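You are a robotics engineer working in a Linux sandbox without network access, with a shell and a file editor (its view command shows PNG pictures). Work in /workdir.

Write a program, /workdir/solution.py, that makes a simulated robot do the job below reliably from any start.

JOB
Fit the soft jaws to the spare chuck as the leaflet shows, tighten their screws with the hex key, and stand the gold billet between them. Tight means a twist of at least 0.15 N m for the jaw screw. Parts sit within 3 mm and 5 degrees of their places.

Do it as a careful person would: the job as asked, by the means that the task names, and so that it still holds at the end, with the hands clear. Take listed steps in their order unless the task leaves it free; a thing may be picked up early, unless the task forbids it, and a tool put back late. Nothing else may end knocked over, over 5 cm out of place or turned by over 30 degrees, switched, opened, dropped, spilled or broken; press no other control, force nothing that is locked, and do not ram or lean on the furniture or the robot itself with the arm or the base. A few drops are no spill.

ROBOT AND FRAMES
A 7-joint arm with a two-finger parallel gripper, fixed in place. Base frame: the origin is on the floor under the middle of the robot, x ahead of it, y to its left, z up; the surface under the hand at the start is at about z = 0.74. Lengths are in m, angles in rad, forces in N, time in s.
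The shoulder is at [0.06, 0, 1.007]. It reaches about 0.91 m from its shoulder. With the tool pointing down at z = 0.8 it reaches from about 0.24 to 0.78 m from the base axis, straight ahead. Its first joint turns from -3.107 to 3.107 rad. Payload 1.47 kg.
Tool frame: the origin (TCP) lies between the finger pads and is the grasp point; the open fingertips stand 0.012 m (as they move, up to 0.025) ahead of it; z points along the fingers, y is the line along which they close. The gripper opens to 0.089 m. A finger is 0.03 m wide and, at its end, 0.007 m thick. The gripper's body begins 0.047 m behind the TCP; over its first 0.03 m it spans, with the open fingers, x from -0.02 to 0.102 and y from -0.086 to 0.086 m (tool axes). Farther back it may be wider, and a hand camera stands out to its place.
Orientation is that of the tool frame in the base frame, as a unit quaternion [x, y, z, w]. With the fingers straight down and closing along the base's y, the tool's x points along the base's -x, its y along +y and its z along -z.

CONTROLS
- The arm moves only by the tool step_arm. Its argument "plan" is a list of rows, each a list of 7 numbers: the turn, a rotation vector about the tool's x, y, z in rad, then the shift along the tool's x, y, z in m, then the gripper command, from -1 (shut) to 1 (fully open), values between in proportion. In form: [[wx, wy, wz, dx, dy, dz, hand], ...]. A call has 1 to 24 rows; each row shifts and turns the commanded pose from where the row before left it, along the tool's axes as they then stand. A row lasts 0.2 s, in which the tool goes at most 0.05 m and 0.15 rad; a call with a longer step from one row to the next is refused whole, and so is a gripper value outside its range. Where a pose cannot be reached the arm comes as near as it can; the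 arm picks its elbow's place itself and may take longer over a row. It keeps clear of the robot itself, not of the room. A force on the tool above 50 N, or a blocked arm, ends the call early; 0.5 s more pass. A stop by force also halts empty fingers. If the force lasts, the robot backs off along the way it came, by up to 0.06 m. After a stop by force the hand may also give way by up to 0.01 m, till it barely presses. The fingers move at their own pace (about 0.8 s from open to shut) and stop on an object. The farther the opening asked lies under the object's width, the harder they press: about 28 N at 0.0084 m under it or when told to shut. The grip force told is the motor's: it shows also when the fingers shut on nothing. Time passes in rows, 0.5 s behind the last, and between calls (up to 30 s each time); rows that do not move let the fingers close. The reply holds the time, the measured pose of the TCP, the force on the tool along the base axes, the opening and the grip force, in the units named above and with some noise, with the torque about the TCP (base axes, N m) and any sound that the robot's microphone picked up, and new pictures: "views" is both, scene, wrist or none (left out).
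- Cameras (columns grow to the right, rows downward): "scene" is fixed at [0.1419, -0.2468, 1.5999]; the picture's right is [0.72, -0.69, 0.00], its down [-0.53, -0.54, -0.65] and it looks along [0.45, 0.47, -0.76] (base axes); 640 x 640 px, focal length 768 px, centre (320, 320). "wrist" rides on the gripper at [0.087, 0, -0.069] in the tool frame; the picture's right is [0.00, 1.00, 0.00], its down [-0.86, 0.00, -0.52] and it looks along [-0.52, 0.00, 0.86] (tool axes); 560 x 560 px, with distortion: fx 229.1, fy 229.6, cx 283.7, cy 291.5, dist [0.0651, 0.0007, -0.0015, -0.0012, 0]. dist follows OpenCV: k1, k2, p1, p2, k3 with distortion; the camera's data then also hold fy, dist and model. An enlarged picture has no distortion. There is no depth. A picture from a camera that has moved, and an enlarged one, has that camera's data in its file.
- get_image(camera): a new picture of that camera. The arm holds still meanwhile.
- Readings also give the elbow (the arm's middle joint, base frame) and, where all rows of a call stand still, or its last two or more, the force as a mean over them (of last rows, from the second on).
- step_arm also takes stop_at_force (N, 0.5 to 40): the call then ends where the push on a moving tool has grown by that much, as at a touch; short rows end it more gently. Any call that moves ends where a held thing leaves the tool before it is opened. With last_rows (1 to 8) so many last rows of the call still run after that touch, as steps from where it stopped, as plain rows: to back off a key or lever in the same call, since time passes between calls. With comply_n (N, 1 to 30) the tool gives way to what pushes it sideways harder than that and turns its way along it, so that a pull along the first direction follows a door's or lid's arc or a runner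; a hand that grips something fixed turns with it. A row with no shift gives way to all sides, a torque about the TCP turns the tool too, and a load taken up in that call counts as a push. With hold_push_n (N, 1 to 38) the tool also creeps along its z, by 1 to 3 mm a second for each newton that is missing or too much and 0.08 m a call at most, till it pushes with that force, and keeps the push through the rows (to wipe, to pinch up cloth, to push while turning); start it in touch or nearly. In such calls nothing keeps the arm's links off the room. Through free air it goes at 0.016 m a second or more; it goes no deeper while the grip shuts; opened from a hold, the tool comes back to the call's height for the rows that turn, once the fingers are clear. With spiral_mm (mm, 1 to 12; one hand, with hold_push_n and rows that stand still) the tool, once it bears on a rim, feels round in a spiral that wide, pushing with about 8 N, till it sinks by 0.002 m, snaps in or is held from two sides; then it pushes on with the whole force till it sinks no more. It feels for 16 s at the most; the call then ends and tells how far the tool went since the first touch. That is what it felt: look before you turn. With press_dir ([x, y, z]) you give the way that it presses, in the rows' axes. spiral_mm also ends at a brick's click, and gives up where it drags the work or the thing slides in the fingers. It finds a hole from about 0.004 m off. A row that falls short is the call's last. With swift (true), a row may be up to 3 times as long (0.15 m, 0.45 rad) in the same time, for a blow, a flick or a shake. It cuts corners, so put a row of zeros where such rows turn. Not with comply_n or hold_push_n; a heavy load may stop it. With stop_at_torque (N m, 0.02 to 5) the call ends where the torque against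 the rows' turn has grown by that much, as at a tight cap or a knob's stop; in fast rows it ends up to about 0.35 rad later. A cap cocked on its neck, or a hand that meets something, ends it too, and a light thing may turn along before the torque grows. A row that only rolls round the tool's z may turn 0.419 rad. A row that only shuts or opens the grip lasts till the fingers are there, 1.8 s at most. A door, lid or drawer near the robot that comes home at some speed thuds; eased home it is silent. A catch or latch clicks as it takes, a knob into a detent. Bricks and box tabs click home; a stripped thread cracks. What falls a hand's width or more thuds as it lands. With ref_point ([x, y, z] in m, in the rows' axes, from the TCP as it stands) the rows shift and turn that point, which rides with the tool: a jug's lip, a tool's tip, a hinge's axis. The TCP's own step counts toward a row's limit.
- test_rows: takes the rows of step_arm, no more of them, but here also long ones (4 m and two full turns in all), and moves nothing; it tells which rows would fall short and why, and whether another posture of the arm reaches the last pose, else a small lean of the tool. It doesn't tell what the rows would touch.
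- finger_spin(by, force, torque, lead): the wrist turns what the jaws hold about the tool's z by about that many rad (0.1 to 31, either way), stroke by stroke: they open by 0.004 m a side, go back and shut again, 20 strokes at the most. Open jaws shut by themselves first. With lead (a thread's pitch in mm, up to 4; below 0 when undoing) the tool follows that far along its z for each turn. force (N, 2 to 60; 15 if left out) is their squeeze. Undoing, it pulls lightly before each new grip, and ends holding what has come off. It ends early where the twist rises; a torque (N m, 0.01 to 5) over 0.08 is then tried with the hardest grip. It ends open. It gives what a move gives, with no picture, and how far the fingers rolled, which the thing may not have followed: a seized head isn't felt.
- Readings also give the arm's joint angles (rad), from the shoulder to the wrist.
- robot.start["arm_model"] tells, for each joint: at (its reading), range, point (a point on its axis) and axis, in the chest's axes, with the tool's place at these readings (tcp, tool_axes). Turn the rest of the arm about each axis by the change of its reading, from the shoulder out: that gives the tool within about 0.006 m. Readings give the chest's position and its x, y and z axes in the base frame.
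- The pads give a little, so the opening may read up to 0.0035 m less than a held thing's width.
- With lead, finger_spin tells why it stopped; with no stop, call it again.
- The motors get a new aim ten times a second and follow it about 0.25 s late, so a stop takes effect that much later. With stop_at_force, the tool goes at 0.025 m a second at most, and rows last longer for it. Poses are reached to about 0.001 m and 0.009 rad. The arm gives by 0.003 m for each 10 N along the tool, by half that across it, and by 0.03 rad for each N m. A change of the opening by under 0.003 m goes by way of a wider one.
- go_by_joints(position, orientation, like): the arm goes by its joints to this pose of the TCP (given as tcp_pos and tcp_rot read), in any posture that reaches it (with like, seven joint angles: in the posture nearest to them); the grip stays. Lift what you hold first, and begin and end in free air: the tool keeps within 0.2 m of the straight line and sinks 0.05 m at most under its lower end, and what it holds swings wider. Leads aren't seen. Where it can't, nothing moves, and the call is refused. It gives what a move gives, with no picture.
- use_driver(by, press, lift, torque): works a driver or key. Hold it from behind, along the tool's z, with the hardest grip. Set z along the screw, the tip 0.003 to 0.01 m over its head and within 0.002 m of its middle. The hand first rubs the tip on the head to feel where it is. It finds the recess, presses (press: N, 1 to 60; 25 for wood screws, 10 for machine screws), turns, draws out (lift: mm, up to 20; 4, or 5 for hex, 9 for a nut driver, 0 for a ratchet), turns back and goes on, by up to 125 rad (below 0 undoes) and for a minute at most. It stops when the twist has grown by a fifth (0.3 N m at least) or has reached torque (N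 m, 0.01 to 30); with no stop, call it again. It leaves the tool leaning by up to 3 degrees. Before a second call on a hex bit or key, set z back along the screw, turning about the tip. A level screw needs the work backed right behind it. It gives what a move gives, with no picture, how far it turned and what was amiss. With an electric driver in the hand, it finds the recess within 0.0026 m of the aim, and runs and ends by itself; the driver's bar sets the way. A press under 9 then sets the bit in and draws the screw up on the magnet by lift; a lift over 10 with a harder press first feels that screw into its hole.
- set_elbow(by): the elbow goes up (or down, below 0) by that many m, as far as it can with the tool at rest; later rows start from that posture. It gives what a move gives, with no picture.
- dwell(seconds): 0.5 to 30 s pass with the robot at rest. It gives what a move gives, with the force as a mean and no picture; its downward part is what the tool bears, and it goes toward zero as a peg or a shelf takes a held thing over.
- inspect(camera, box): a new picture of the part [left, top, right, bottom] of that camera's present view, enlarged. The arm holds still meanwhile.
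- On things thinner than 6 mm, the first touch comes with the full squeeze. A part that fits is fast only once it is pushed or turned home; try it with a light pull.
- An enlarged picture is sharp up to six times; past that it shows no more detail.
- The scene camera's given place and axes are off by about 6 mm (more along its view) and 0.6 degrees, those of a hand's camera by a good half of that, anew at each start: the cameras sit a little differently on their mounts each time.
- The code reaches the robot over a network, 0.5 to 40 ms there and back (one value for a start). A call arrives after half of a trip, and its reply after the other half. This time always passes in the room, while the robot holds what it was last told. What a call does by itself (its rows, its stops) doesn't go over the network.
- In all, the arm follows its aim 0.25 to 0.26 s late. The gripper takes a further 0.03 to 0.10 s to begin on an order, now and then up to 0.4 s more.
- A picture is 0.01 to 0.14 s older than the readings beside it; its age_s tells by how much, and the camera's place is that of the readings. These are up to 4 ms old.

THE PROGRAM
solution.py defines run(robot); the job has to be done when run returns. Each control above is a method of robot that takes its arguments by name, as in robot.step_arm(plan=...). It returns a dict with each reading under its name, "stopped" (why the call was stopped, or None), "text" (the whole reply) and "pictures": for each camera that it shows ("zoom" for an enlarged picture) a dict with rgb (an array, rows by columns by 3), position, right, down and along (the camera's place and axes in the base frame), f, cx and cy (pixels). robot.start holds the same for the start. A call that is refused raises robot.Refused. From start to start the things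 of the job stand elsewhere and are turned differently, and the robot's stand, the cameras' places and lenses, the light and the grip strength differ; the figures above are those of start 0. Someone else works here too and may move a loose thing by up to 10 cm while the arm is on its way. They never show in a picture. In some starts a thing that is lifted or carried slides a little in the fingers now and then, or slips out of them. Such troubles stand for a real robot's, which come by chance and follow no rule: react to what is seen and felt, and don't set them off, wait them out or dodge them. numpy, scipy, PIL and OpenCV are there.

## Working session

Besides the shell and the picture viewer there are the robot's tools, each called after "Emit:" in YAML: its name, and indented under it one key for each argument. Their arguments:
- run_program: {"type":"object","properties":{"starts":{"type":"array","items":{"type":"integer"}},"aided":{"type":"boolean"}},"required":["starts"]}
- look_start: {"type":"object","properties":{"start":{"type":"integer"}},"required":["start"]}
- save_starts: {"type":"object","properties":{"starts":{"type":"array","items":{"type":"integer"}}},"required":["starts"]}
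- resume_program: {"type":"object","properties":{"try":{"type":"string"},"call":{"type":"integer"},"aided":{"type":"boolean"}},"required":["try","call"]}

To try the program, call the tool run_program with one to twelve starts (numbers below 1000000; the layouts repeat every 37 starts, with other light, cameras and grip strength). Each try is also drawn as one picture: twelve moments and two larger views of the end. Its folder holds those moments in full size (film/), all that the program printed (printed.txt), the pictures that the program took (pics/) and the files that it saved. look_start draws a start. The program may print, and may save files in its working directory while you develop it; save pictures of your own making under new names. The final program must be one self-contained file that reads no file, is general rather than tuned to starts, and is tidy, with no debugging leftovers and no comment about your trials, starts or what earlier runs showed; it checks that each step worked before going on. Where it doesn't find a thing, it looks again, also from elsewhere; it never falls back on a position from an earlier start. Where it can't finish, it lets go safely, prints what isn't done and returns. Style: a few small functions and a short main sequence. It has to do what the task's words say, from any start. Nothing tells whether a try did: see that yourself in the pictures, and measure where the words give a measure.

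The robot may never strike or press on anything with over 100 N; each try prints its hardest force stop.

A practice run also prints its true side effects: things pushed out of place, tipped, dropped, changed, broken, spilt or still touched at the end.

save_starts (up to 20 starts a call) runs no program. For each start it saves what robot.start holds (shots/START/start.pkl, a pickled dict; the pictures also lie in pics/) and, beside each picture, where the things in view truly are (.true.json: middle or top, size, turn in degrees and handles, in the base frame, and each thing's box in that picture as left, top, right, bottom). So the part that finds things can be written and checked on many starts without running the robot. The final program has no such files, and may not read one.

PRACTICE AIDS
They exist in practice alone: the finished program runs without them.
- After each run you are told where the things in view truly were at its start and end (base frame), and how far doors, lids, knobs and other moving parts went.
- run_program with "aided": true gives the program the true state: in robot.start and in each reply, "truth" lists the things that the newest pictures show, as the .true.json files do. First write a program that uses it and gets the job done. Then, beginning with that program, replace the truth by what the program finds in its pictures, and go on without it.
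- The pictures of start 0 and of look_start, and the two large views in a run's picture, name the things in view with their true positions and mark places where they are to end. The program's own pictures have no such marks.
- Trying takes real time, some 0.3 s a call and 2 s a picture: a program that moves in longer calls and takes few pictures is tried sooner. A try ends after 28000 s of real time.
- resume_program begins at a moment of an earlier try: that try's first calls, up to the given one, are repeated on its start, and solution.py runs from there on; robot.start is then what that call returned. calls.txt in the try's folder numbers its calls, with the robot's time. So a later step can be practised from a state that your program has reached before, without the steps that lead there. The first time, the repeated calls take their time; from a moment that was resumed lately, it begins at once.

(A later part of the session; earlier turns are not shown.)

```bash
cd /workdir; cat src/a_geometry.py src/b_arm.py
```

```text
"""Fit the soft jaws to the spare chuck, tighten their screws and stand the billet between them."""
from contextlib import suppress
from dataclasses import dataclass, replace
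from functools import cached_property
from itertools import product

import cv2
import numpy as np
from numpy.linalg import inv, norm
from scipy.ndimage import gaussian_filter1d
from scipy.optimize import least_squares
from scipy.spatial import ConvexHull
from scipy.spatial.transform import Rotation


class Retry(Exception):
    """A step went wrong in a way that a fresh look may put right."""


class Unfinished(Exception):
    """The job cannot go on."""


# ---------------------------------------------------------------- geometry

def turn(vector):
    return Rotation.from_rotvec(vector).as_matrix()


def frame(position=(0, 0, 0), axes=np.eye(3)):
    """A pose, or a stack of poses for a stack of positions."""
    pose = np.tile(np.eye(4), np.shape(position)[:-1] + (1, 1))
    pose[..., :3, :3], pose[..., :3, 3] = axes, position
    return pose


def upright(x=0.0, y=0.0, z=0.0, yaw=0.0):
    return frame([x, y, z], turn([0, 0, yaw]))


def screwed(shift=(0, 0, 0), rotation=(0, 0, 0)):
    return frame(shift, turn(rotation))


def raised(pose, height):
    return frame([0, 0, height]) @ pose


def carry(pose, points):
    """Points in a pose's frame, in the outer frame; for a stack of poses, a stack of them."""
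    return np.asarray(points) @ np.swapaxes(pose[..., :3, :3], -1, -2) + (pose[:3, 3] if pose.ndim == 2 else pose[:, None, :3, 3])


def heading(pose):
    return np.arctan2(pose[1, 0], pose[0, 0])


def apart(a, b):
    """Distance and angle between two poses."""
    return norm(a[:3, 3] - b[:3, 3]), Rotation.from_matrix(a[:3, :3].T @ b[:3, :3]).magnitude()


def pointing_down(yaw, tilt=0.0):
    """Tool axes with the camera towards yaw; a positive tilt lifts the camera."""
    return turn([0, 0, yaw]) @ np.diag([1.0, -1, -1]) @ turn([0, tilt, 0])


def rod(radius, z0, z1, x=0.0, count=32):
    a = np.arange(count) * 2 * np.pi / count
    return np.array([[x + radius * np.cos(t), radius * np.sin(t), z] for z in (z0, z1) for t in a])


def block(x0, x1, half, z0, z1, bevel=0.0):
    return np.array([[x + sx * bevel * (k != 0), sy * (half - bevel * (k != 1)), z + sz * bevel * (k != 2)]
                     for x, sx in ((x0, 1), (x1, -1)) for sy in (-1, 1) for z, sz in ((z0, 1), (z1, -1))
                     for k in range(3)])


def lattice(low, high, spacing):
    """Points on the faces of a box."""
    lines = [np.linspace(a, b, int(np.ceil(abs(b - a) / spacing)) + 1) for a, b in zip(low, high)]
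    points = np.stack(np.meshgrid(*lines), -1).reshape(-1, 3)
    return points[((points == low) | (points == high)).any(1)]


# ---------------------------------------------------------------- the arm

SHOULDER = np.array([0.06, 0.0, 1.007])
REACH = 0.645
FLANGE = 0.2468
TWIST = 2.8
OPEN = 0.089


def fingertip(gap):
    """How far the fingertips stand ahead of the TCP at this opening."""
    return np.sqrt(0.055 ** 2 - (gap / 2 - 0.0085) ** 2) - 0.030


def to_polar(poses):
    """Bearing, radius, height, twist and the two parts of the lean of tool poses, as seen from the shoulder."""
    x, y, z = (poses[:, :3, 3] - SHOULDER * [1, 1, 0]).T
    bearing = np.arctan2(y, x)
    axes = turn(np.outer(-bearing, [0, 0, 1])) @ poses[:, :3, :3]
    hinge = np.cross([0, 0, -1], axes[:, :, 2])
    lean = hinge / np.sinc(np.arccos(np.clip(-axes[:, 2, 2], -0.99, 1)) / np.pi)[:, None]
    level = turn(-lean) @ axes
    return np.c_[bearing, np.hypot(x, y), z, np.arctan2(level[:, 1, 0], level[:, 0, 0]), lean[:, :2]]


def from_polar(row):
    bearing, radius, z, twist, *lean = row
    return upright(*SHOULDER[:2], 0, bearing) @ frame([radius, 0, z], turn([*lean, 0]) @ pointing_down(twist))


def wrists(poses):
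    """Where the arm's wrist is at these tool poses, as seen from the shoulder."""
    along = poses[:, :3, 2]
    flange = poses[:, :3, 3] - FLANGE * along - SHOULDER
    across = flange - along * (flange * along).sum(1, keepdims=True)
    return flange - 0.076 * across / norm(across, axis=1, keepdims=True)


def bends(poses):
    """How far the tool points under the line of the forearm. Near zero, small moves swing the joints widely."""
    wrist = wrists(poses)
    span = norm(wrist, axis=1)
    slope = np.arcsin(wrist[:, 2] / span) - np.arccos(np.minimum((span ** 2 + 0.0347) / (0.7024 * span), 1)) - 0.2225
    outward = (poses[:, :2, 2] * wrist[:, :2]).sum(1) / norm(wrist[:, :2], axis=1)
    return slope - np.arctan2(poses[:, 2, 2], outward)


def reachable(poses):
    _, radius, _, twist, roll, _ = to_polar(poses).T
    return ((norm(wrists(poses), axis=1) < REACH) & (radius > 0.22) & (bends(poses) > 0.15)
            & (np.abs(twist) < TWIST - np.abs(roll) / 2))


def bearing_of(point):
    return np.arctan2(point[1] - SHOULDER[1], point[0] - SHOULDER[0])


def fingers(gap, shut):
    """Points on each finger as the hand closes from gap to shut."""
    y, tip = gap / 2, fingertip(shut)
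    finger = np.r_[lattice((-0.015, y, tip - 0.012), (0.015, y + 0.007, tip), 0.0076),
                   lattice((-0.015, y, tip - 0.030), (0.015, y + 0.013, tip - 0.020), 0.015),
                   lattice((-0.018, y + 0.008, tip - 0.050), (0.018, y + 0.025, tip - 0.038), 0.018)]
    return [finger, finger * [1, -1, 1]]


def hand_shape(gap, shut):
    """Points on the whole hand, and how far each is to stay from other things."""
    y, pair = gap / 2, np.vstack(fingers(gap, shut))
    body = np.r_[lattice((-0.02, -y - 0.042, -0.077), (0.02, y + 0.042, -0.047), 0.03),
                 lattice((0.065, -0.025, -0.105), (0.108, 0.025, -0.047), 0.025),
                 lattice((-0.04, -0.065, -0.15), (0.04, 0.065, -0.08), 0.04),
                 lattice((-0.068, -0.03, -0.15), (-0.06, 0.03, -0.095), 0.03),
                 lattice((-0.045, -0.045, -0.24), (0.045, 0.045, -0.19), 0.05)]
    return np.r_[pair, body, [[0, 0, -FLANGE]]], np.r_[np.full(len(pair), 0.0019), np.full(len(body), 0.005), 0.115]


def line(start, end, step):
    """Poses along the straight way from start to end, one for each row."""
    distance, angle = apart(start, end)
    count = int(max(distance / step, angle / 0.1)) + 1
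    rotation = Rotation.from_matrix(start[:3, :3].T @ end[:3, :3]).as_rotvec()
    return [frame(start[:3, 3] + s * (end - start)[:3, 3], start[:3, :3] @ turn(s * rotation))
            for s in np.arange(1, count + 1) / count]


def sweep(corners, pace=1.0):
    """Poses along a way round the shoulder through these polar corners, one for each row."""
    path = []
    for a, b in zip(corners, corners[1:]):
        d = b - a
        length = norm([d[0] * max(a[1], b[1]), d[1], d[2]])
        count = int(max(length / 0.04, (abs(d[0]) + norm(d[3:])) / 0.125) / pace) + 1
        path += [from_polar(a + d * s / count) for s in range(1, count + 1)]


class Arm:
    """Keeps track of the measured pose, the commanded one from which the rows count, and the load in tool terms."""

    def __init__(self, robot):
        self.robot, self.hand, self.mount, self.load = robot, 1.0, np.eye(4), None
        self.note(robot.start)
        self.aim = self.pose
        self.lens = robot.start["pictures"]["wrist"]
        self.camera = inv(self.pose) @ View(self.lens).pose

    def note(self, reply):
        self.reply, self.gap, self.joints = reply, reply["finger_gap"], reply["joint angles"]
        self.pose = frame(reply["tcp_pos"], Rotation.from_quat(reply["tcp_rot"]).as_matrix())
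        if self.hand > -1 or self.gap < 0.003:
            self.load = None

    def act(self, control, **arguments):
        """Call a control that leaves the tool at a place of its own choosing."""
        self.note(getattr(self.robot, control)(**arguments))
        self.aim = self.pose

    def lift_elbow(self):
        """Bring the elbow back up if it has wandered to the side."""
        if abs(self.joints[2]) > 0.6:
            self.act("set_elbow", by=0.3)

    def askew(self):
        """Whether the joints have wandered far from the plain elbow-up posture."""
        return abs(self.joints[2]) > 1.0 or abs(self.joints[4]) > 2.0 or self.joints[5] < 0

    def polar(self):
        """The commanded pose in polar terms, with the twist on the side that the last joint is on."""
        row = to_polar(self.aim[None])[0]
        row[3] += 2 * np.pi * np.round((-self.joints[6] - row[3]) / (2 * np.pi))
        return row

    def follow(self, path, **limits):
        """Go through these poses; False if the arm was stopped or fell short."""
        for first in range(0, len(path), 24):
            rows = []
            for pose in path[first:first + 24]:
                step, self.aim = inv(self.aim) @ pose, pose
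                rows.append([*Rotation.from_matrix(step[:3, :3]).as_rotvec().tolist(), *step[:3, 3].tolist(), self.hand])
            self.note(self.robot.step_arm(plan=rows, **limits))
            if self.reply["stopped"] or "out of reach" in self.reply["text"] or apart(self.pose, self.aim)[0] > 0.03:
                self.aim = self.pose
                return False
        return True

    def move(self, pose, step=0.03, **limits):
        return self.follow(line(self.aim, pose, step), **limits)

    def settle(self, pose, within=0.0004):
        """Go to a pose and take out what the joints miss it by; False if the tool bears on something."""
        self.move(pose)
        for _ in range(12):
            if norm(self.reply["contact_force"]) > 7:
                return False
            miss = (pose - self.pose)[:3, 3]
            twist = Rotation.from_matrix(self.pose[:3, :3].T @ pose[:3, :3]).as_rotvec()
            if norm(miss * [1, 1, 0.5]) < within and norm(twist) < 0.01:
                break
            self.move(frame(0.7 * miss) @ self.aim @ screwed(rotation=0.5 * twist))
        return True

    def grip(self, gap):
        self.hand = float(np.clip(2 * gap / OPEN - 1, -1, 1))
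        self.note(self.robot.step_arm(plan=[[0, 0, 0, 0, 0, 0, self.hand]]))

    def photograph(self, box):
        self.note(self.robot.dwell(seconds=0.5))
        return View(self.robot.inspect(camera="wrist", box=box)["pictures"]["zoom"], self.mount)

    def look_at(self, points, margin):
        """An enlarged picture of these points and of a margin round them, blank where the fingers or the load are."""
        local = carry(inv(self.pose @ self.camera), points)
        pixels = local[:, :2] / local[:, 2:] * self.lens["f"] + [self.lens["cx"], self.lens["cy"]]
        edge = len(self.lens["rgb"]) - 1
        half = np.clip(np.ptp(pixels, axis=0).max() / 2 + margin * self.lens["f"] / local[:, 2].mean(), 46, edge / 2)
        middle = np.clip((pixels.min(0) + pixels.max(0)) / 2, half, edge - half)
        view = self.photograph([int(v) for v in (*(middle - half), *(middle + half))])
        cargo = [carry(self.load.pose, self.load.kind.parts[0][0])] if self.load else []
        for corners in fingers(self.gap, self.gap) + cargo:
            view.blank(carry(self.pose, corners))
        return view

    def viewpoint(self, point, axes, distance):
        """The tool pose from which the camera has this point ahead of the fingers, at this distance."""
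        return frame(point - axes @ (self.camera[:3, 3] + distance * np.array([-0.22, 0, 0.975])), axes)
```

```bash
cd /workdir; cat src/c_vision.py src/d_things.py
```

```text
# ---------------------------------------------------------------- seeing

class View:
    """A picture without distortion, and the camera that took it."""

    def __init__(self, picture, mount=np.eye(4)):
        self.rgb = cv2.GaussianBlur(picture["rgb"].astype(np.float32), (0, 0), 0.7)
        axes = np.stack([picture["right"], picture["down"], picture["along"]], 1)
        self.told = frame(picture["position"], Rotation.from_matrix(axes).as_matrix())
        self.pose = self.told @ mount
        self.focal, self.centre = picture["f"], np.array([picture["cx"], picture["cy"]])
        self.tints = {}

    def project(self, points):
        local = (np.asarray(points) - self.pose[:3, 3]) @ self.pose[:3, :3]
        return local[..., :2] / np.maximum(local[..., 2:], 0.001) * self.focal + self.centre

    def blank(self, corners):
        cv2.fillConvexPoly(self.rgb, cv2.convexHull(self.project(corners).astype(np.int32)), [np.nan] * 3)

    def point_at(self, pixel, z):
        ray = self.pose[:3, :3] @ [*(pixel - self.centre) / self.focal, 1]
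        return self.pose[:3, 3] + ray * (z - self.pose[2, 3]) / ray[2]

    def grain(self, point):
        """Metres for each pixel at a point."""
        return max((point - self.pose[:3, 3]) @ self.pose[:3, 2], 0.02) / self.focal

    def tint(self, name):
        """A picture of ratios, so that its steps depend neither on brightness nor on colour cast."""
        if name not in self.tints:
            r, g, b = np.log(self.rgb + 12).transpose(2, 0, 1)
            light = (r + g + b) / 3
            self.tints[name] = {"dark": -light, "either": light, "gold": g - b, "red": r - g,
                                "steel": b - r + light / 2, "pale": b - r,
                                "blue": np.maximum(b - r, -0.15), "wood": 2 * (2 * r - g - b)}[name]
        return self.tints[name]


def sample(image, pixels):
    pixels = (pixels - 0.5).astype(np.float32)
    return cv2.remap(image, pixels[..., 0], pixels[..., 1], cv2.INTER_LINEAR,
                     borderMode=cv2.BORDER_CONSTANT, borderValue=np.nan)


def rim(pixels, spacing):
    """Points along the hull of these pixels, as blends of them, and the outward normals there."""
    a = cv2.convexHull(pixels.astype(np.float32), returnPoints=False)[:, 0]
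    b = np.roll(a, -1)
    length = norm(pixels[b] - pixels[a], axis=1) + 1e-9
    ends = np.cumsum(length)
    count = int(np.clip(ends[-1] / spacing, 16, 120))
    at = (np.arange(count) + 0.5) * ends[-1] / count
    side = np.searchsorted(ends, at)
    share = ((ends[side] - at) / length[side])[:, None]
    unit = np.eye(len(pixels))
    normal = ((pixels[b] - pixels[a]) / length[:, None])[side] @ [[0, -1], [1, 0]]
    return share * unit[a[side]] + (1 - share) * unit[b[side]], normal


def outlines(view, shapes, spacing=5.0):
    """For each convex shape (corners, tint) the part of its rim that borders on none of the others."""
    pixels = [view.project(corners) for corners, _ in shapes]
    rims = [rim(p, spacing) for p in pixels]
    for k, (blend, normal) in enumerate(rims):
        free = np.ones(len(blend), bool)
        for j, (other, outward) in enumerate(rims):
            if j != k and "either" not in (shapes[k][1], shapes[j][1]):
                beyond = (blend @ pixels[k] + 1.5 * normal)[:, None] - other @ pixels[j]
                free &= (beyond * outward).sum(2).max(1) > 0
        if free.any():
            yield k, blend[free], normal[free]


def find_steps(view, tint, pixels, normal, reach):
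    """Offset and strength of the sharpest step in a tint along each normal."""
    offsets = np.arange(-np.ceil(reach) - 3, np.ceil(reach) + 3.1, 0.5)
    tangent = normal @ [[0, 1], [-1, 0]]
    profile = np.mean([sample(view.tint(tint), (pixels + t * tangent)[:, None] + offsets[:, None] * normal[:, None])
                       for t in (-1.5, 0, 1.5)], 0)
    slope = np.nan_to_num(-2 * gaussian_filter1d(profile, 1.5, axis=1, order=1, mode="nearest", truncate=3))
    slope = np.abs(slope) if tint == "either" else slope
    liking = np.exp(-0.5 * (offsets / reach) ** 2) * (np.abs(offsets) <= reach + 0.5)
    best = np.clip(np.argmax(slope * liking, 1), 1, len(offsets) - 2)
    before, peak, after = (slope[np.arange(len(best)), best + d] for d in (-1, 0, 1))
    shift = np.clip(0.5 * (after - before) / np.maximum(2 * peak - before - after, 1e-6), -1, 1)
    return offsets[best] + 0.5 * shift, peak


def fit(views, shapes_at, spread, reaches, mount_at=None):
    """The parameters that lay the outlines of shapes_at(x) on edges, and the share of those in view that finds one.

    The parameters start at zero and are expected within spread; mount_at(x) also lets the camera's mount vary.
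    """
    spread = np.asarray(spread, float)

    def misses(x):
        for view in views if mount_at else ():
            view.pose = view.told @ mount_at(x)
        shapes = shapes_at(x)
        return np.concatenate([((view.project(blend @ shapes[k][0]) - edge) * normal).sum(1) * grain
                               for view, k, blend, normal, edge, grain in edges])

    x = np.zeros(len(spread))
    for reach in reaches:
        shapes, edges, weights, slack, in_view = shapes_at(x), [], [], [], []
        for view in views:
            for k, blend, normal in outlines(view, shapes):
                corners, tint = shapes[k]
                grain, pixels = view.grain(corners.mean(0)), view.project(blend @ corners)
                offset, strength = find_steps(view, tint, pixels, normal, max(reach / grain, 1.5))
                edges.append((view, k, blend, normal, pixels + offset[:, None] * normal, grain))
                weights += list(np.clip((strength - 0.005) / 0.015, 0, 1))
                slack += [max(0.0005, grain)] * len(pixels)
                in_view += list(np.isfinite(sample(view.tint(tint), pixels[None])[0]))
        x = least_squares(lambda x: np.r_[misses(x) * weights, 0.0003 * x / spread], x, x_scale=spread,
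                          loss="cauchy", f_scale=max(reach / 4, 0.00015), max_nfev=10).x
        share = np.mean((np.abs(misses(x)) < slack) * weights) / max(np.mean(in_view), 0.5)
    return x, share


def standing_out(view, shapes, width, moves=np.eye(4)[None], unseen=0.0):
    """How well each bit of the shapes' outline stands out, from -1 to 1, after each of these small moves."""
    scores = []
    for k, blend, normal in outlines(view, shapes, 8.0):
        corners, tint = shapes[k]
        pixels = view.project(carry(moves, blend @ corners))
        across = normal * max(width / view.grain(corners.mean(0)), 1.3)
        step = sample(view.tint(tint), pixels - across) - sample(view.tint(tint), pixels + across)
        scores.append(np.nan_to_num(np.tanh((np.abs(step) if tint == "either" else step) / 0.2), nan=unseen))
    return np.hstack(scores)


def contrasts(views, thing, width=0.0015):
    return np.array([standing_out(view, thing.shapes(), width).mean() for view in views])


def search(view, candidates, span, width):
    """The candidate thing that stands out best when shifted by up to span."""
    steps = np.arange(-span, span + width / 2, width)
    shifts = np.array([[x, y, 0] for x in steps for y in steps])
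    scores = np.array([standing_out(view, thing.shapes(), width, frame(shifts), 0.4).mean(1) for thing in candidates])
    best, shift = np.unravel_index(scores.argmax(), scores.shape)
    return candidates[best].moved(*shifts[shift])


def refine(views, thing, reaches=(0.002, 0.001, 0.0005)):
    """The thing shifted and turned on its support to match the views, and the share of its outline that does."""
    x, share = fit(views, lambda x: thing.moved(x[0], x[1], 0, x[2]).shapes(), [0.005, 0.005, 0.2], reaches)
    return thing.moved(x[0], x[1], 0, x[2]), share


def evidence(views, thing, width=0.0007, moves=np.eye(4)[None]):
    """How much more of a thing's outline stands out in these views than not, after each of these small moves."""
    shapes = thing.shapes()
    return sum((standing_out(view, shapes, width, moves, 0.25) - 0.35).sum(1) for view in views)


def tumble(views, things):
    """The best match in any pose, bred from these rough ones by ever smaller chance changes."""
    chance, size = np.random.default_rng(0), np.ptp(things[0].kind.corners, axis=0).max()
    for scale in np.geomspace(1, 0.08, 12):
        spread, width = scale * np.array([0.008] * 3 + [np.clip(0.02 / size, 0.25, 0.5)] * 3), max(0.003 * scale, 0.0007)
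        for thing in things[:]:
            moves = thing.tips(chance.normal(0, spread, (200, 6)))
            things = things + [Thing(thing.kind, move @ thing.pose) for move in moves[evidence(views, thing, width, moves).argsort()[-2:]]]
        things = sorted(things, key=lambda thing: -evidence(views, thing, width)[0])[:8]

    def tipped(change):
        return Thing(things[0].kind, things[0].tips(change[None])[0] @ things[0].pose)

    return tipped(fit(views, lambda x: tipped(x).shapes(), [0.003] * 3 + [0.1] * 3, (0.0015, 0.0007))[0])


# ---------------------------------------------------------------- the things of the job

NOMINAL_FACE = 0.806
# Heights over the chuck's face and distances from its middle.
TABLE, MASTER_TOP, KEY_FOOT, STEP, JAW_TOP = -0.066, 0.014, 0.006, 0.028, 0.044
SCREW_LOOSE, SCREW_HOME = 0.0123, 0.0045
HOLE, POCKET, COUNTERBORE = 0.040, 0.063, 0.008
HOLE_FLOOR, RACK_HOLES = 0.006, (-0.046, 0, 0.046)


@dataclass(frozen=True, eq=False)
class Kind:
    """A sort of thing: convex parts in its own frame (z up, origin at its foot), each with the tint that marks it."""
    name: str
    parts: list
    turns: int = 1            # how many turns about z look alike; 0 if it is round
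    holds: tuple = ()         # the boxes that the pads can take it by: two corners, and the turns of the closing line
    flips: bool = False       # whether its two ends look alike
    falls: tuple = ()         # turns that lay it on its other sides
    stand: object = None      # the kind of stand in whose hole it is kept
    holes: tuple = ()         # if it is such a stand, where along x its holes are

    @cached_property
    def corners(self):
        return np.vstack([corners for corners, _ in self.parts])

    @cached_property
    def skin(self):
        return np.vstack([lattice(corners.min(0), corners.max(0), 0.012) for corners, _ in self.parts])

    @cached_property
    def height(self):
        return self.corners[:, 2].max()

    @cached_property
    def hulls(self):
        return [ConvexHull(corners) if tint == "steel" else None for corners, tint in self.parts]


@dataclass(frozen=True, eq=False)
class Thing:
    kind: Kind
    pose: np.ndarray
    sunk: float = 0.0         # how deep its foot is in a hole
    wobbly: bool = False      # whether that hole lets it lean

    def corners(self):
        return carry(self.pose, self.kind.corners)

    def middle(self):
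        corners = self.corners()
        return (corners.min(0) + corners.max(0)) / 2

    def stands_up(self):
        return self.pose[2, 2] > 0.98 or self.wobbly

    def plain(self):
        """Of the frames in which the thing looks the same, the one nearest to upright; lying, its top faces the robot."""
        pose = self.pose
        if self.kind.flips and pose[:3, 2] @ (SHOULDER + [0, 0, 3] - pose[:3, 3]) < 0:
            pose = pose @ screwed([0, 0, self.kind.height], [np.pi, 0, 0])
        if not self.kind.turns:
            pose = pose @ upright(yaw=np.arctan2(-pose[2, 1], -pose[2, 0]))
        return replace(self, pose=pose)

    def moved(self, x, y, z=0.0, yaw=0.0):
        """The thing shifted and turned; of a wobbly one, only the top shifts."""
        if self.wobbly:
            height = 0.9 * self.kind.height
            return replace(self, pose=frame(self.pose[:3, 3], turn([-y / height, x / height, yaw]) @ self.pose[:3, :3]))
        pivot = self.middle()
        return replace(self, pose=upright(*pivot + [x, y, z], yaw) @ frame(-pivot) @ self.pose)

    def tips(self, changes):
        """The moves that shift and turn the thing so about the middle of its main part."""
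        pivot = carry(self.pose, self.kind.parts[0][0].mean(0))
        return screwed(pivot + changes[:, :3], changes[:, 3:]) @ frame(-pivot)

    def solids(self):
        for corners, _ in self.kind.parts:
            low, high = corners.min(0), corners.max(0)
            yield solid(self.pose @ frame((low + high) / 2), (high - low) / 2, rounded=self.kind.turns == 0)

    def shapes(self):
        """What a camera can make out. Bright steel mirrors the bench in all faces but the upper ones."""
        up = np.round(self.pose[2, :3] / np.abs(self.pose[2, :3]).max() * 0.501)
        shapes = []
        for (corners, tint), hull in zip(self.kind.parts, self.kind.hulls):
            if hull:
                corners = corners[np.unique(hull.simplices[hull.equations[:, :3] @ up > 0.75])]
            if len(corners) and (tint != "either" or (corners @ up).min() >= (self.kind.corners @ up).max()):
                shapes.append((carry(self.pose, np.maximum(corners, [-1, -1, self.sunk or -1])), tint))
        if self.kind is SCREW and self.sunk > RACK.height:
            shapes.append((carry(self.pose, rod(COUNTERBORE, self.sunk, self.sunk)), "dark"))
        return shapes


def solid(pose, half, rounded=False):
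    """A box, or an upright cylinder, as an obstacle."""
    return inv(pose), np.array(half), half[0] * rounded


def distances(points, solids, slack=0.0):
    """The distance of each point from each solid, zero inside; the solids count as wider by the slack."""
    into, half, radius = map(np.array, zip(*solids))
    half, radius = half + slack * norm(into[:, :3, :2], axis=2), radius + slack * (radius > 0)
    beyond = np.abs(np.tensordot(points, into[:, :3, :3], (-1, 2)) + into[:, :3, 3]) - half
    across = np.hypot(np.maximum(beyond[..., 0] + radius, 0), np.maximum(beyond[..., 1] + radius, 0)) - radius
    return np.hypot(np.maximum(across, 0), np.maximum(beyond[..., 2], 0))


def resting(kind, point, rotation=(0, 0, 0)):
    """A thing of this kind, turned so, that rests with its middle over a point; upright, it is in its stand."""
    thing = Thing(kind, screwed(rotation=rotation))
    if kind.stand and not any(rotation):
        return Thing(kind, frame(point + np.array([0, 0, HOLE_FLOOR])), kind.stand.height - HOLE_FLOOR)
    return thing.moved(*point - np.array([*thing.middle()[:2], thing.corners()[:, 2].min()]))


def threefold(corners, tint):
    return [(carry(upright(yaw=k * 2 * np.pi / 3), corners), tint) for k in range(3)]


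NOSE = np.array([[x, side * y, z] for x, y in ((-0.027, 0.008), (-0.017, 0.0146)) for side in (-1, 1) for z in (0, 0.014)])
CHUCK = Kind("chuck", threefold(block(0.0262, 0.0815, 0.014, 0, MASTER_TOP, 0.0008), "dark")
             + threefold(rod(0.0076, 0, 0, -0.058), "dark"), 3)
LEAFLET = Kind("leaflet", [(np.array([[x, y, x * 1.6] for x in (0, 0.08) for y in (-0.21, 0.21)]), "pale")])
RACK = Kind("screw rack", [(block(-0.07, 0.07, 0.025, 0, 0.028, 0.0015), "wood")]
            + [(rod(0.0044, 0.028, 0.028, x), "either") for x in RACK_HOLES], 2, holes=RACK_HOLES)
HOLDER = Kind("key holder", [(block(-0.032, 0.032, 0.032, 0, 0.040, 0.0015), "blue"),
                             (rod(0.0044, 0.040, 0.040), "either")], 4, holes=(0,))
QUARTER = np.pi / 2
ALONG_X, ALONG_Y = [(0, 0, QUARTER), (0, 0, -QUARTER)], [(0, 0, 0), (0, 0, np.pi)]
ALONG_Z, ALL_ROUND = [(QUARTER, 0, 0), (-QUARTER, 0, 0)], [(0, 0, k * np.pi / 6) for k in range(12)]
KEY = Kind("key", [(block(-0.011, 0.011, 0.006, 0, 0.018, 0.0014), "gold")], 2, flips=True,
           holds=[((-0.011, -0.006, 0.002), (0.011, 0.006, 0.018), ALONG_Y + ALONG_X),
                  ((-0.011, -0.006, 0), (0.011, 0.006, 0.018), ALONG_Z)],
           falls=((QUARTER, 0, 0), (0, QUARTER, 0)))
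JAW = Kind("soft jaw", [(block(-0.0167, 0.0397, 0.0147, 0, 0.030), "steel"), (NOSE, "steel"),
                        (rod(COUNTERBORE, 0.030, 0.030), "either"), (block(0.0115, 0.0345, 0.0065, 0, 0), "either")], 1,
           holds=[((-0.017, -0.015, 0.010), (0.040, 0.015, 0.030), ALONG_Y + ALONG_X),
                  ((-0.027, -0.008, 0), (0.040, 0.008, 0.014), ALONG_X),
                  ((-0.017, -0.015, 0), (0.040, 0.015, 0.030), ALONG_Z)],
           falls=((QUARTER, 0, 0), (-QUARTER, 0, 0), (np.pi, 0, 0), (0, QUARTER, 0)))
SCREW = Kind("screw", [(rod(0.0064, 0.035, 0.0428), "dark"), (rod(0.0039, 0, 0.035), "dark")], 0, stand=RACK,
             holds=[((-0.0065, -0.0065, 0.035), (0.0065, 0.0065, 0.043), ALL_ROUND)], falls=((0, 1.5, 0),))
HEX_KEY = Kind("hex key", [(block(-0.04, 0.04, 0.009, 0.097, 0.116, 0.003), "red"),
                           (rod(0.0035, 0, 0.097, count=6), "dark")], 2, stand=HOLDER,
               holds=[((-0.04, -0.009, 0.097), (0.04, 0.009, 0.116), ALONG_Y + ALONG_X),
                      ((-0.0033, -0.003, 0.060), (0.0033, 0.003, 0.085), ALONG_X)], falls=((1.51, 0, 0), (0, QUARTER, 0)))
SHAFT = Kind("hex key", HEX_KEY.parts[1:], 0)
BILLET = Kind("billet", [(np.r_[rod(0.022, 0.001, 0.059), rod(0.021, 0, 0.060)], "gold")], 0, flips=True,
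              holds=[((-0.022, -0.022, 0.030), (0.022, 0.022, 0.060), ALL_ROUND)], falls=((0, QUARTER, 0),))
STOCK = {HOLDER: 1, RACK: 1, HEX_KEY: 1, BILLET: 1, JAW: 3, KEY: 3, SCREW: 3}
# Distance from the chuck's middle, height of the foot, and how deep the thing engages there.
PLACES = {KEY: (POCKET, KEY_FOOT, 0.008), JAW: (HOLE, MASTER_TOP, 0.010),
          SCREW: (HOLE, SCREW_LOOSE, JAW_TOP - SCREW_LOOSE), BILLET: (0.0, STEP, JAW_TOP - STEP)}
```

```bash
cd /workdir; cat src/f_find.py src/g_survey.py
```

```text
# ---------------------------------------------------------------- finding the chuck

def spot_chuck(view, height):
    """Where the chuck's pattern of dark jaws matches a picture best, and how well."""
    grid = np.stack(np.meshgrid(*[np.arange(-0.9, 0.9, 0.002)] * 2, [height]), -1)[:, :, 0] + SHOULDER * [1, 1, 0]
    plan = sample(view.tint("dark"), view.project(grid))
    plan = np.nan_to_num(plan, nan=np.nanmedian(plan))
    x, y = np.meshgrid(*[np.arange(-30, 31) * 0.002] * 2)
    found = []
    for yaw in np.radians(np.arange(0, 120, 6)):
        dark = np.hypot(x, y) < 0.019
        for a in yaw + np.radians([0, 120, 240]):
            u, v = x * np.cos(a) + y * np.sin(a), y * np.cos(a) - x * np.sin(a)
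            dark |= (u > 0.026) & (np.abs(v) < 0.015) | (np.hypot(u + 0.058, v) < 0.0075)
        match = cv2.matchTemplate(plan, cv2.GaussianBlur(dark.astype(np.float32), (0, 0), 1.2), cv2.TM_CCOEFF_NORMED)
        _, score, _, (column, row) = cv2.minMaxLoc(match)
        found.append((score, upright(*grid[row + 30, column + 30], yaw)))
    return max(found, key=lambda f: f[0])


def calibrate(views, chuck):
    """The chuck and the error of the camera's mount that fit these views together, and how well they do."""
    def mount_at(x):
        return screwed(x[:3], x[3:6])

    def misses(x):
        for view in views:
            view.pose = view.told @ mount_at(x)
        corners = chuck.moved(*x[6:]).corners()[::8]
        return np.r_[np.ravel([view.project(corners) for view in views]) - np.ravel(seen), 5 * x / spread]

    spread = np.array([0.004] * 3 + [0.006] * 3 + [0.01] * 3 + [0.1])
    seen = [view.project(search(view, [chuck], 0.02, 0.002).corners()[::8]) for view in views]
    rough = least_squares(misses, np.zeros(10), x_scale=spread).x
    misses(rough)
    x, share = fit(views, lambda x: chuck.moved(*(rough + x)[6:]).shapes(), spread,
                   (0.003, 0.002, 0.001, 0.0005), lambda x: mount_at(rough + x))
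    return chuck.moved(*(rough + x)[6:]), mount_at(rough + x), share


def study_chuck(arm, chuck):
    """Look at the chuck from several sides, and measure it and the camera's mount."""
    views = []
    for twist, tilt, distance, aside in ((0, 0.3, 0.3, 0), (-1.6, 0.2, 0.19, 0.08), (-1.6, 0.7, 0.19, 0),
                                         (-1.6, 0.1, 0.19, -0.06), (1.6, 0.1, 0.19, 0.06), (1.6, 0.7, 0.19, 0),
                                         (1.6, 0.2, 0.19, -0.08)):
        middle = chuck.pose[:3, 3]
        goal = arm.viewpoint(middle, pointing_down(bearing_of(middle) + twist, tilt), distance) @ frame([0, aside, 0])
        arm.follow(sweep([arm.polar(), to_polar(goal[None])[0]]))
        views.append(arm.look_at(chuck.corners(), 0.01 if views else 0.04))
        if len(views) == 1:
            chuck = search(views[0], [chuck.moved(0, 0, 0, yaw) for yaw in np.arange(-0.15, 0.16, 0.03)], 0.03, 0.002)
    chuck, arm.mount, share = calibrate(views, chuck)
    return chuck, share


def tidy_posture(arm, bearing):
    """Draw the hand in, high over the bench, and bring the arm into its plain elbow-up posture."""
    now = arm.polar()
    arm.follow(sweep([now, np.array([now[0], 0.42, 1.1, now[3], 0, 0]), np.array([bearing, 0.42, 1.1, 0, 0, 0])]))
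    if abs(arm.joints[2]) > 0.5 or arm.askew():
        with suppress(arm.robot.Refused):
            arm.act("go_by_joints", position=arm.reply["tcp_pos"], orientation=arm.reply["tcp_rot"],
                    like=[float(bearing), -0.2, 0, 1.8, 0, 1.4, 0])


def find_chuck(arm):
    """The chuck, measured closely. If the arm hides it from the scene camera, the arm moves aside."""
    picture = arm.robot.start["pictures"]["scene"]
    for aside in (1.0, -1.0, 0.0, -2.0, None):
        score, pose = spot_chuck(View(picture), NOMINAL_FACE + 0.006)
        if score > 0.65:
            tidy_posture(arm, bearing_of(pose[:3, 3]))
            chuck, share = study_chuck(arm, Thing(CHUCK, raised(pose, -0.006)))
            if share > 0.55:
                return chuck
        if aside is None:
            raise Unfinished("the chuck was not found")
        tidy_posture(arm, aside)
        picture = arm.robot.get_image(camera="scene")["pictures"]["scene"]


# ---------------------------------------------------------------- the bench

class Bench:
    """What is known of the bench. The chuck's x axis points away from the robot, towards the leaflet."""

    def __init__(self, chuck):
        away = bearing_of(chuck.pose[:3, 3])
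        self.chuck = max((chuck.pose @ upright(yaw=k * 2 * np.pi / 3) for k in range(3)),
                         key=lambda pose: np.cos(heading(pose) - away))
        self.table = self.chuck[2, 3] + TABLE
        self.loose, self.fitted, self.tight, self.leaflet, self.snags = [], [], [], [], []
        self.handled, self.origin, self.key_yaw = set(), None, None
        self.fixed = [solid(self.chuck @ frame([0, 0, TABLE - 0.5]), [2, 2, 0.5]),
                      solid(self.chuck @ frame([0, 0, TABLE]), [0.091, 0.104, 0.013]),
                      *[solid(self.chuck @ frame([x, y, TABLE]), [0.008, 0.008, 0.020], rounded=True)
                        for x in (-0.076, 0.076) for y in (-0.088, 0.088)],
                      solid(self.chuck @ frame([0, 0, TABLE]), [0.085, 0.085, -TABLE], rounded=True),
                      *Thing(CHUCK, self.chuck).solids()]

    def places(self, kind):
        """The places on the chuck that still lack a thing of this kind."""
        if kind not in PLACES:
            return []
        out, foot, sunk = PLACES[kind]
        places = [Thing(kind, self.chuck @ upright(yaw=k * 2 * np.pi / 3) @ frame([out, 0, foot]), sunk)
                  for k in range(STOCK[kind])]
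        return [place for place in places
                if not any(thing.kind is kind and apart(thing.pose, place.pose)[0] < 0.02 for thing in self.fitted)]

    def missing(self, kind):
        return STOCK[kind] - sum(thing.kind is kind for thing in self.loose + self.fitted)

    def nearest(self, kind):
        """The loose things of a kind, the nearest first."""
        things = [thing for thing in self.loose if thing.kind is kind]
        if not things:
            raise Retry(f"no loose {kind.name} is to be seen")
        return sorted(things, key=lambda thing: norm(thing.middle() - SHOULDER))

    def holes(self, kind):
        """The floors of the holes in the stand of this kind."""
        return [carry(stand.pose, [x, 0, HOLE_FLOOR]) for stand in self.loose if stand.kind is kind for x in kind.holes]

    def stand_of(self, thing):
        """The stand in which a thing is, or None."""
        stands = [stand for stand in self.loose if stand.kind.holes and thing.sunk]
        return next((stand for stand in stands if distances(thing.pose[:3, 3], stand.solids()).min() == 0), None)

    def bears(self, thing):
        """Whether a thing can rest like this: in a hole that takes it, or on something but not in it."""
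        if thing.sunk:
            stand = self.stand_of(thing)
            return thing.pose[2, 3] > self.chuck[2, 3] or bool(stand and stand.kind is thing.kind.stand)
        skin = carry(thing.pose, thing.kind.skin)
        return distances(skin, self.solids()).min() < 0.005 and distances(thing.middle(), self.fixed).min() > 0

    def solids(self, but=None):
        things = [thing for thing in self.loose + self.fitted if thing is not but]
        return self.fixed + self.leaflet + [s for thing in things for s in thing.solids()]

    def rivals(self, kind):
        """The known loose things whose room a thing of this kind cannot share."""
        return [thing for thing in self.loose if bool(thing.kind.holes) == bool(kind.holes)]

    def clearance(self, poses, points, margins, but=None, slack=0.0):
        """For each tool pose, how much room these points of the hand have to spare, up to 0.03 m."""
        solids, placed = self.solids(but), carry(poses, points)
        reach = norm(placed - placed.mean(0), axis=2).max(0) + margins + 0.03
        near = distances(placed.mean(0), solids, slack) < reach[:, None]
        solids = solids[:1] + [solids[k] for k in np.flatnonzero(near.any(0))]
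        room = distances(placed[:, near.any(1)], solids, slack).min(2) - margins[near.any(1)]
        return room.min(1, initial=0.03)

    def ground(self, view, pixel, kind):
        """The height of the support that a pixel shows; None if it shows the leaflet or a rival of this kind."""
        ray = np.linspace(view.point_at(pixel, self.table + 0.26), view.point_at(pixel, self.table - 0.0005), 261)
        rivals = [s for thing in self.rivals(kind) for s in thing.solids()]
        if distances(ray[:210 if kind in self.handled else None], self.leaflet).min() < 0.002:
            return None
        if rivals and distances(ray, rivals).min() < 0.002:
            return None
        supports = self.fixed + [s for thing in self.fitted for s in thing.solids()]
        return ray[np.argmax(distances(ray, supports).min(1) == 0), 2] + 0.0005


def find_leaflet(bench, views):
    """The leaflet's leaning face as an obstacle."""
    guess = Thing(LEAFLET, bench.chuck @ frame([0.15, 0, TABLE]))
    found = search(views[1], [guess.moved(0, 0, 0, yaw) for yaw in np.arange(-0.5, 0.5, 0.04)], 0.17, 0.006)
    found, _ = refine(views, found, (0.008, 0.003))
    return solid(found.pose @ screwed(rotation=[0, 0.558, 0]) @ frame([0.08, 0, 0.156]), [0.082, 0.213, 0.158])


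def glow(view, kind, table):
    """How much the tint of this kind stands out round each pixel, at about its size, and that size in pixels."""
    corners, tint = kind.parts[0]
    size = np.sqrt(np.prod(np.sort(np.ptp(corners, axis=0))[1:])) / view.grain(view.point_at(view.centre, table))
    image = np.nan_to_num(view.tint(tint) - np.nanmedian(view.tint(tint)))
    image = np.clip(image, 0, 0.4) if kind.holes else image
    return cv2.GaussianBlur(image, (0, 0), 0.35 * size) - cv2.GaussianBlur(image, (0, 0), 1.0 * size), size


def blobs(image, size):
    """The peaks of a glow, the highest first."""
    peaks = np.argwhere((image == cv2.dilate(image, np.ones((int(size) | 1,) * 2))) & (image > 0.05))
    return [peak[::-1] + 0.5 for peak in sorted(peaks, key=lambda peak: -image[tuple(peak)])]


def sightings(bench, views, kind):
    """View, pixel and height of the support for each blob of this kind; a fallen thing may lie higher than it seems."""
    glows = [glow(view, kind, bench.table) for view in views]
    for view, own in zip(views, glows):
        grounds = [(pixel, bench.ground(view, pixel, kind)) for pixel in blobs(*own)]
        for pixel, z in [(pixel, z) for pixel, z in grounds if z and ways_to_lie(bench, kind, z)][:8]:
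            yield view, pixel, z
            ray = np.linspace(view.point_at(pixel, z), view.point_at(pixel, bench.chuck[2, 3] + 0.17), 100)
            agreed = sum(np.nan_to_num(sample(image, other.project(ray)[None])[0]) for other, (image, _) in zip(views, glows))
            level = ray[agreed.argmax(), 2] - np.ptp(kind.parts[0][0], axis=0).min() / 2
            if kind in bench.handled and level > z + 0.015 and agreed.max() > 1.3 * agreed[0]:
                yield view, pixel, level


def guesses(view, kind, pixel, ground, rotations):
    """For each way that a thing of this kind may lie, its best match near a pixel."""
    size = np.ptp(kind.parts[0][0], axis=0).max()
    for rotation in rotations:
        thing = resting(kind, [0, 0, ground], rotation)
        marked = view.point_at(pixel, thing.shapes()[0][0][:, 2].mean())
        turns = 1 if any(rotation) and kind is not KEY else kind.turns
        turned = [thing.moved(0, 0, 0, yaw) for yaw in (np.arange(0, 2 * np.pi / turns, 0.17) if turns else [0])]
        yield search(view, [t.moved(*marked - t.shapes()[0][0].mean(0)) for t in turned], 0.36 * size, 0.06 * size)


def ways_to_lie(bench, kind, ground):
    standing = [(0, 0, 0)] if ground < bench.table + 0.002 or (kind in bench.handled and not kind.stand) else []
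    return standing + list(kind.falls if kind in bench.handled else ())


def shows(views, thing, allowance=0.0):
    return contrasts(views, thing).max() + allowance > (0.8 if thing.kind is SCREW else 0.42 if thing.kind.holes else 0.62)


def spot(bench, views, kind):
    """The things of this kind in these views that lie clear of all things known so far, the clearest first.

    Of a kind that may have fallen, poor matches count too.
    """
    matches = [refine([view], guess, (0.003, 0.0015))[0] for view, pixel, z in sightings(bench, views, kind)
               for guess in guesses(view, kind, pixel, z, ways_to_lie(bench, kind, z))]
    things = []
    for thing in sorted(matches, key=lambda thing: -np.maximum(contrasts(views, thing) - 0.3, 0).sum()):
        taken = [s for other in bench.rivals(kind) + bench.fitted + things for s in other.solids()]
        free = not taken or distances(thing.middle(), taken).min() > 0.005
        if free and (shows(views, thing, 0.3) if kind in bench.handled else shows(views, thing) and bench.bears(thing)):
            things.append(thing)
    return things


def close_views(arm, bench, thing):
    """Close pictures of a thing from two sides, with a free line of sight as far as there is one."""
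    def hidden(pose):
        eye = carry(pose, arm.camera[:3, 3])
        return distances(np.linspace(eye, middle + 0.1 * (eye - middle), 50), bench.solids()).min() < 0.004

    middle, views = thing.middle(), []
    for side in (1, -1):
        poses = [arm.viewpoint(middle, pointing_down(bearing_of(middle) + side * twist, tilt), distance)
                 for twist, tilt in ((1.4, 0.7), (0.8, 0.7), (2.0, 0.6), (1.4, 0.45), (0.4, 0.8), (0.5, 1.0), (0.7, -0.2))
                 for distance in (0.24, 0.32)]
        if visit(arm, bench, np.array(sorted(poses, key=hidden))):
            views.append(arm.look_at(thing.corners(), max(0.025, 0.45 * thing.kind.height)))
    return views


def make_out(bench, views, stray):
    """How a stray thing lies: in a place on the chuck, flat on a support or, if that matches clearly better, leaning."""
    kind, ground = stray.kind, bench.table if stray.sunk else stray.corners()[:, 2].min()
    options = [guess for view in views for guess in guesses(
        view, kind, view.project(stray.shapes()[0][0].mean(0)), ground, ways_to_lie(bench, kind, ground))]
    options += [place for place in bench.places(kind) if norm(place.middle() - stray.middle()) < 0.03]
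    options = [refine(views, option, (0.003, 0.0015, 0.0007))[0] for option in options]
    leaning = tumble(views, options)
    leaning = leaning.moved(0, 0, max(bench.table - leaning.corners()[:, 2].min(), 0))
    return max(filter(bench.bears, options + [leaning]), default=None,
               key=lambda thing: evidence(views, thing)[0] * (0.75 if thing is leaning else 1))


def examine(arm, bench, stray):
    """Note how a stray thing lies, if it is one."""
    views = close_views(arm, bench, stray)
    thing = views and make_out(bench, views, stray)
    DEBUG("examine", arm, stray, thing, views, bench)
    if thing and contrasts(views, thing).mean() > 0.6:
        places = [place for place in bench.places(thing.kind) if sits(thing.plain(), place)]
        bench.fitted += places
        bench.loose += [] if places else [thing.plain()]


def sits(thing, place):
    """Whether a thing is in a place, within 3 mm and 5 degrees."""
    turns = thing.kind.turns
    error = inv(place.pose) @ thing.pose
    return norm(error[:3, 3]) < 0.003 and error[2, 2] > np.cos(0.087) and np.cos(turns * heading(error)) >= np.cos(turns * 0.087)


def overviews(arm, bench, places):
    """Pictures from high over these places of the bench."""
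    for x, y in places:
        point = carry(bench.chuck, [x, y, TABLE])
        ways = [(heading(bench.chuck), 0.35), *[(bearing_of(point), tilt) for tilt in (0.6, 0.85, 0, -0.3)]]
        if visit(arm, bench, np.array([arm.viewpoint(point, pointing_down(*way), 0.42) for way in ways])):
            yield arm.photograph([114, 5, 454, 345])


def survey(arm, bench):
    """Check the known things and find the others; where one stays missing, look from further places."""
    views = []
    for places in ([(0, 0.24), (0, 0), (0.1, -0.28), (-0.06, -0.26)],
                   [(0.1, -0.4), (-0.2, -0.42), (-0.22, 0), (-0.2, 0.42), (0.1, 0.38), (0.13, 0.05)]):
        views += overviews(arm, bench, places)
        bench.leaflet = bench.leaflet or [find_leaflet(bench, views)]
        DEBUG("survey", arm, bench, views)
        bench.loose = [thing for thing in bench.loose if not thing.kind.holes and shows(views, thing)]
        for kind in filter(bench.missing, sorted(STOCK, key=lambda kind: kind in bench.handled)):
            dropped_in = [place for place in bench.places(kind) if kind in bench.handled and shows(views, place, 0.1)]
            for thing in dropped_in + spot(bench, views, kind)[:4]:
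                if bench.missing(kind):
                    examine(arm, bench, thing) if kind in bench.handled else bench.loose.append(thing)
        if not any(map(bench.missing, STOCK)):
            return
```

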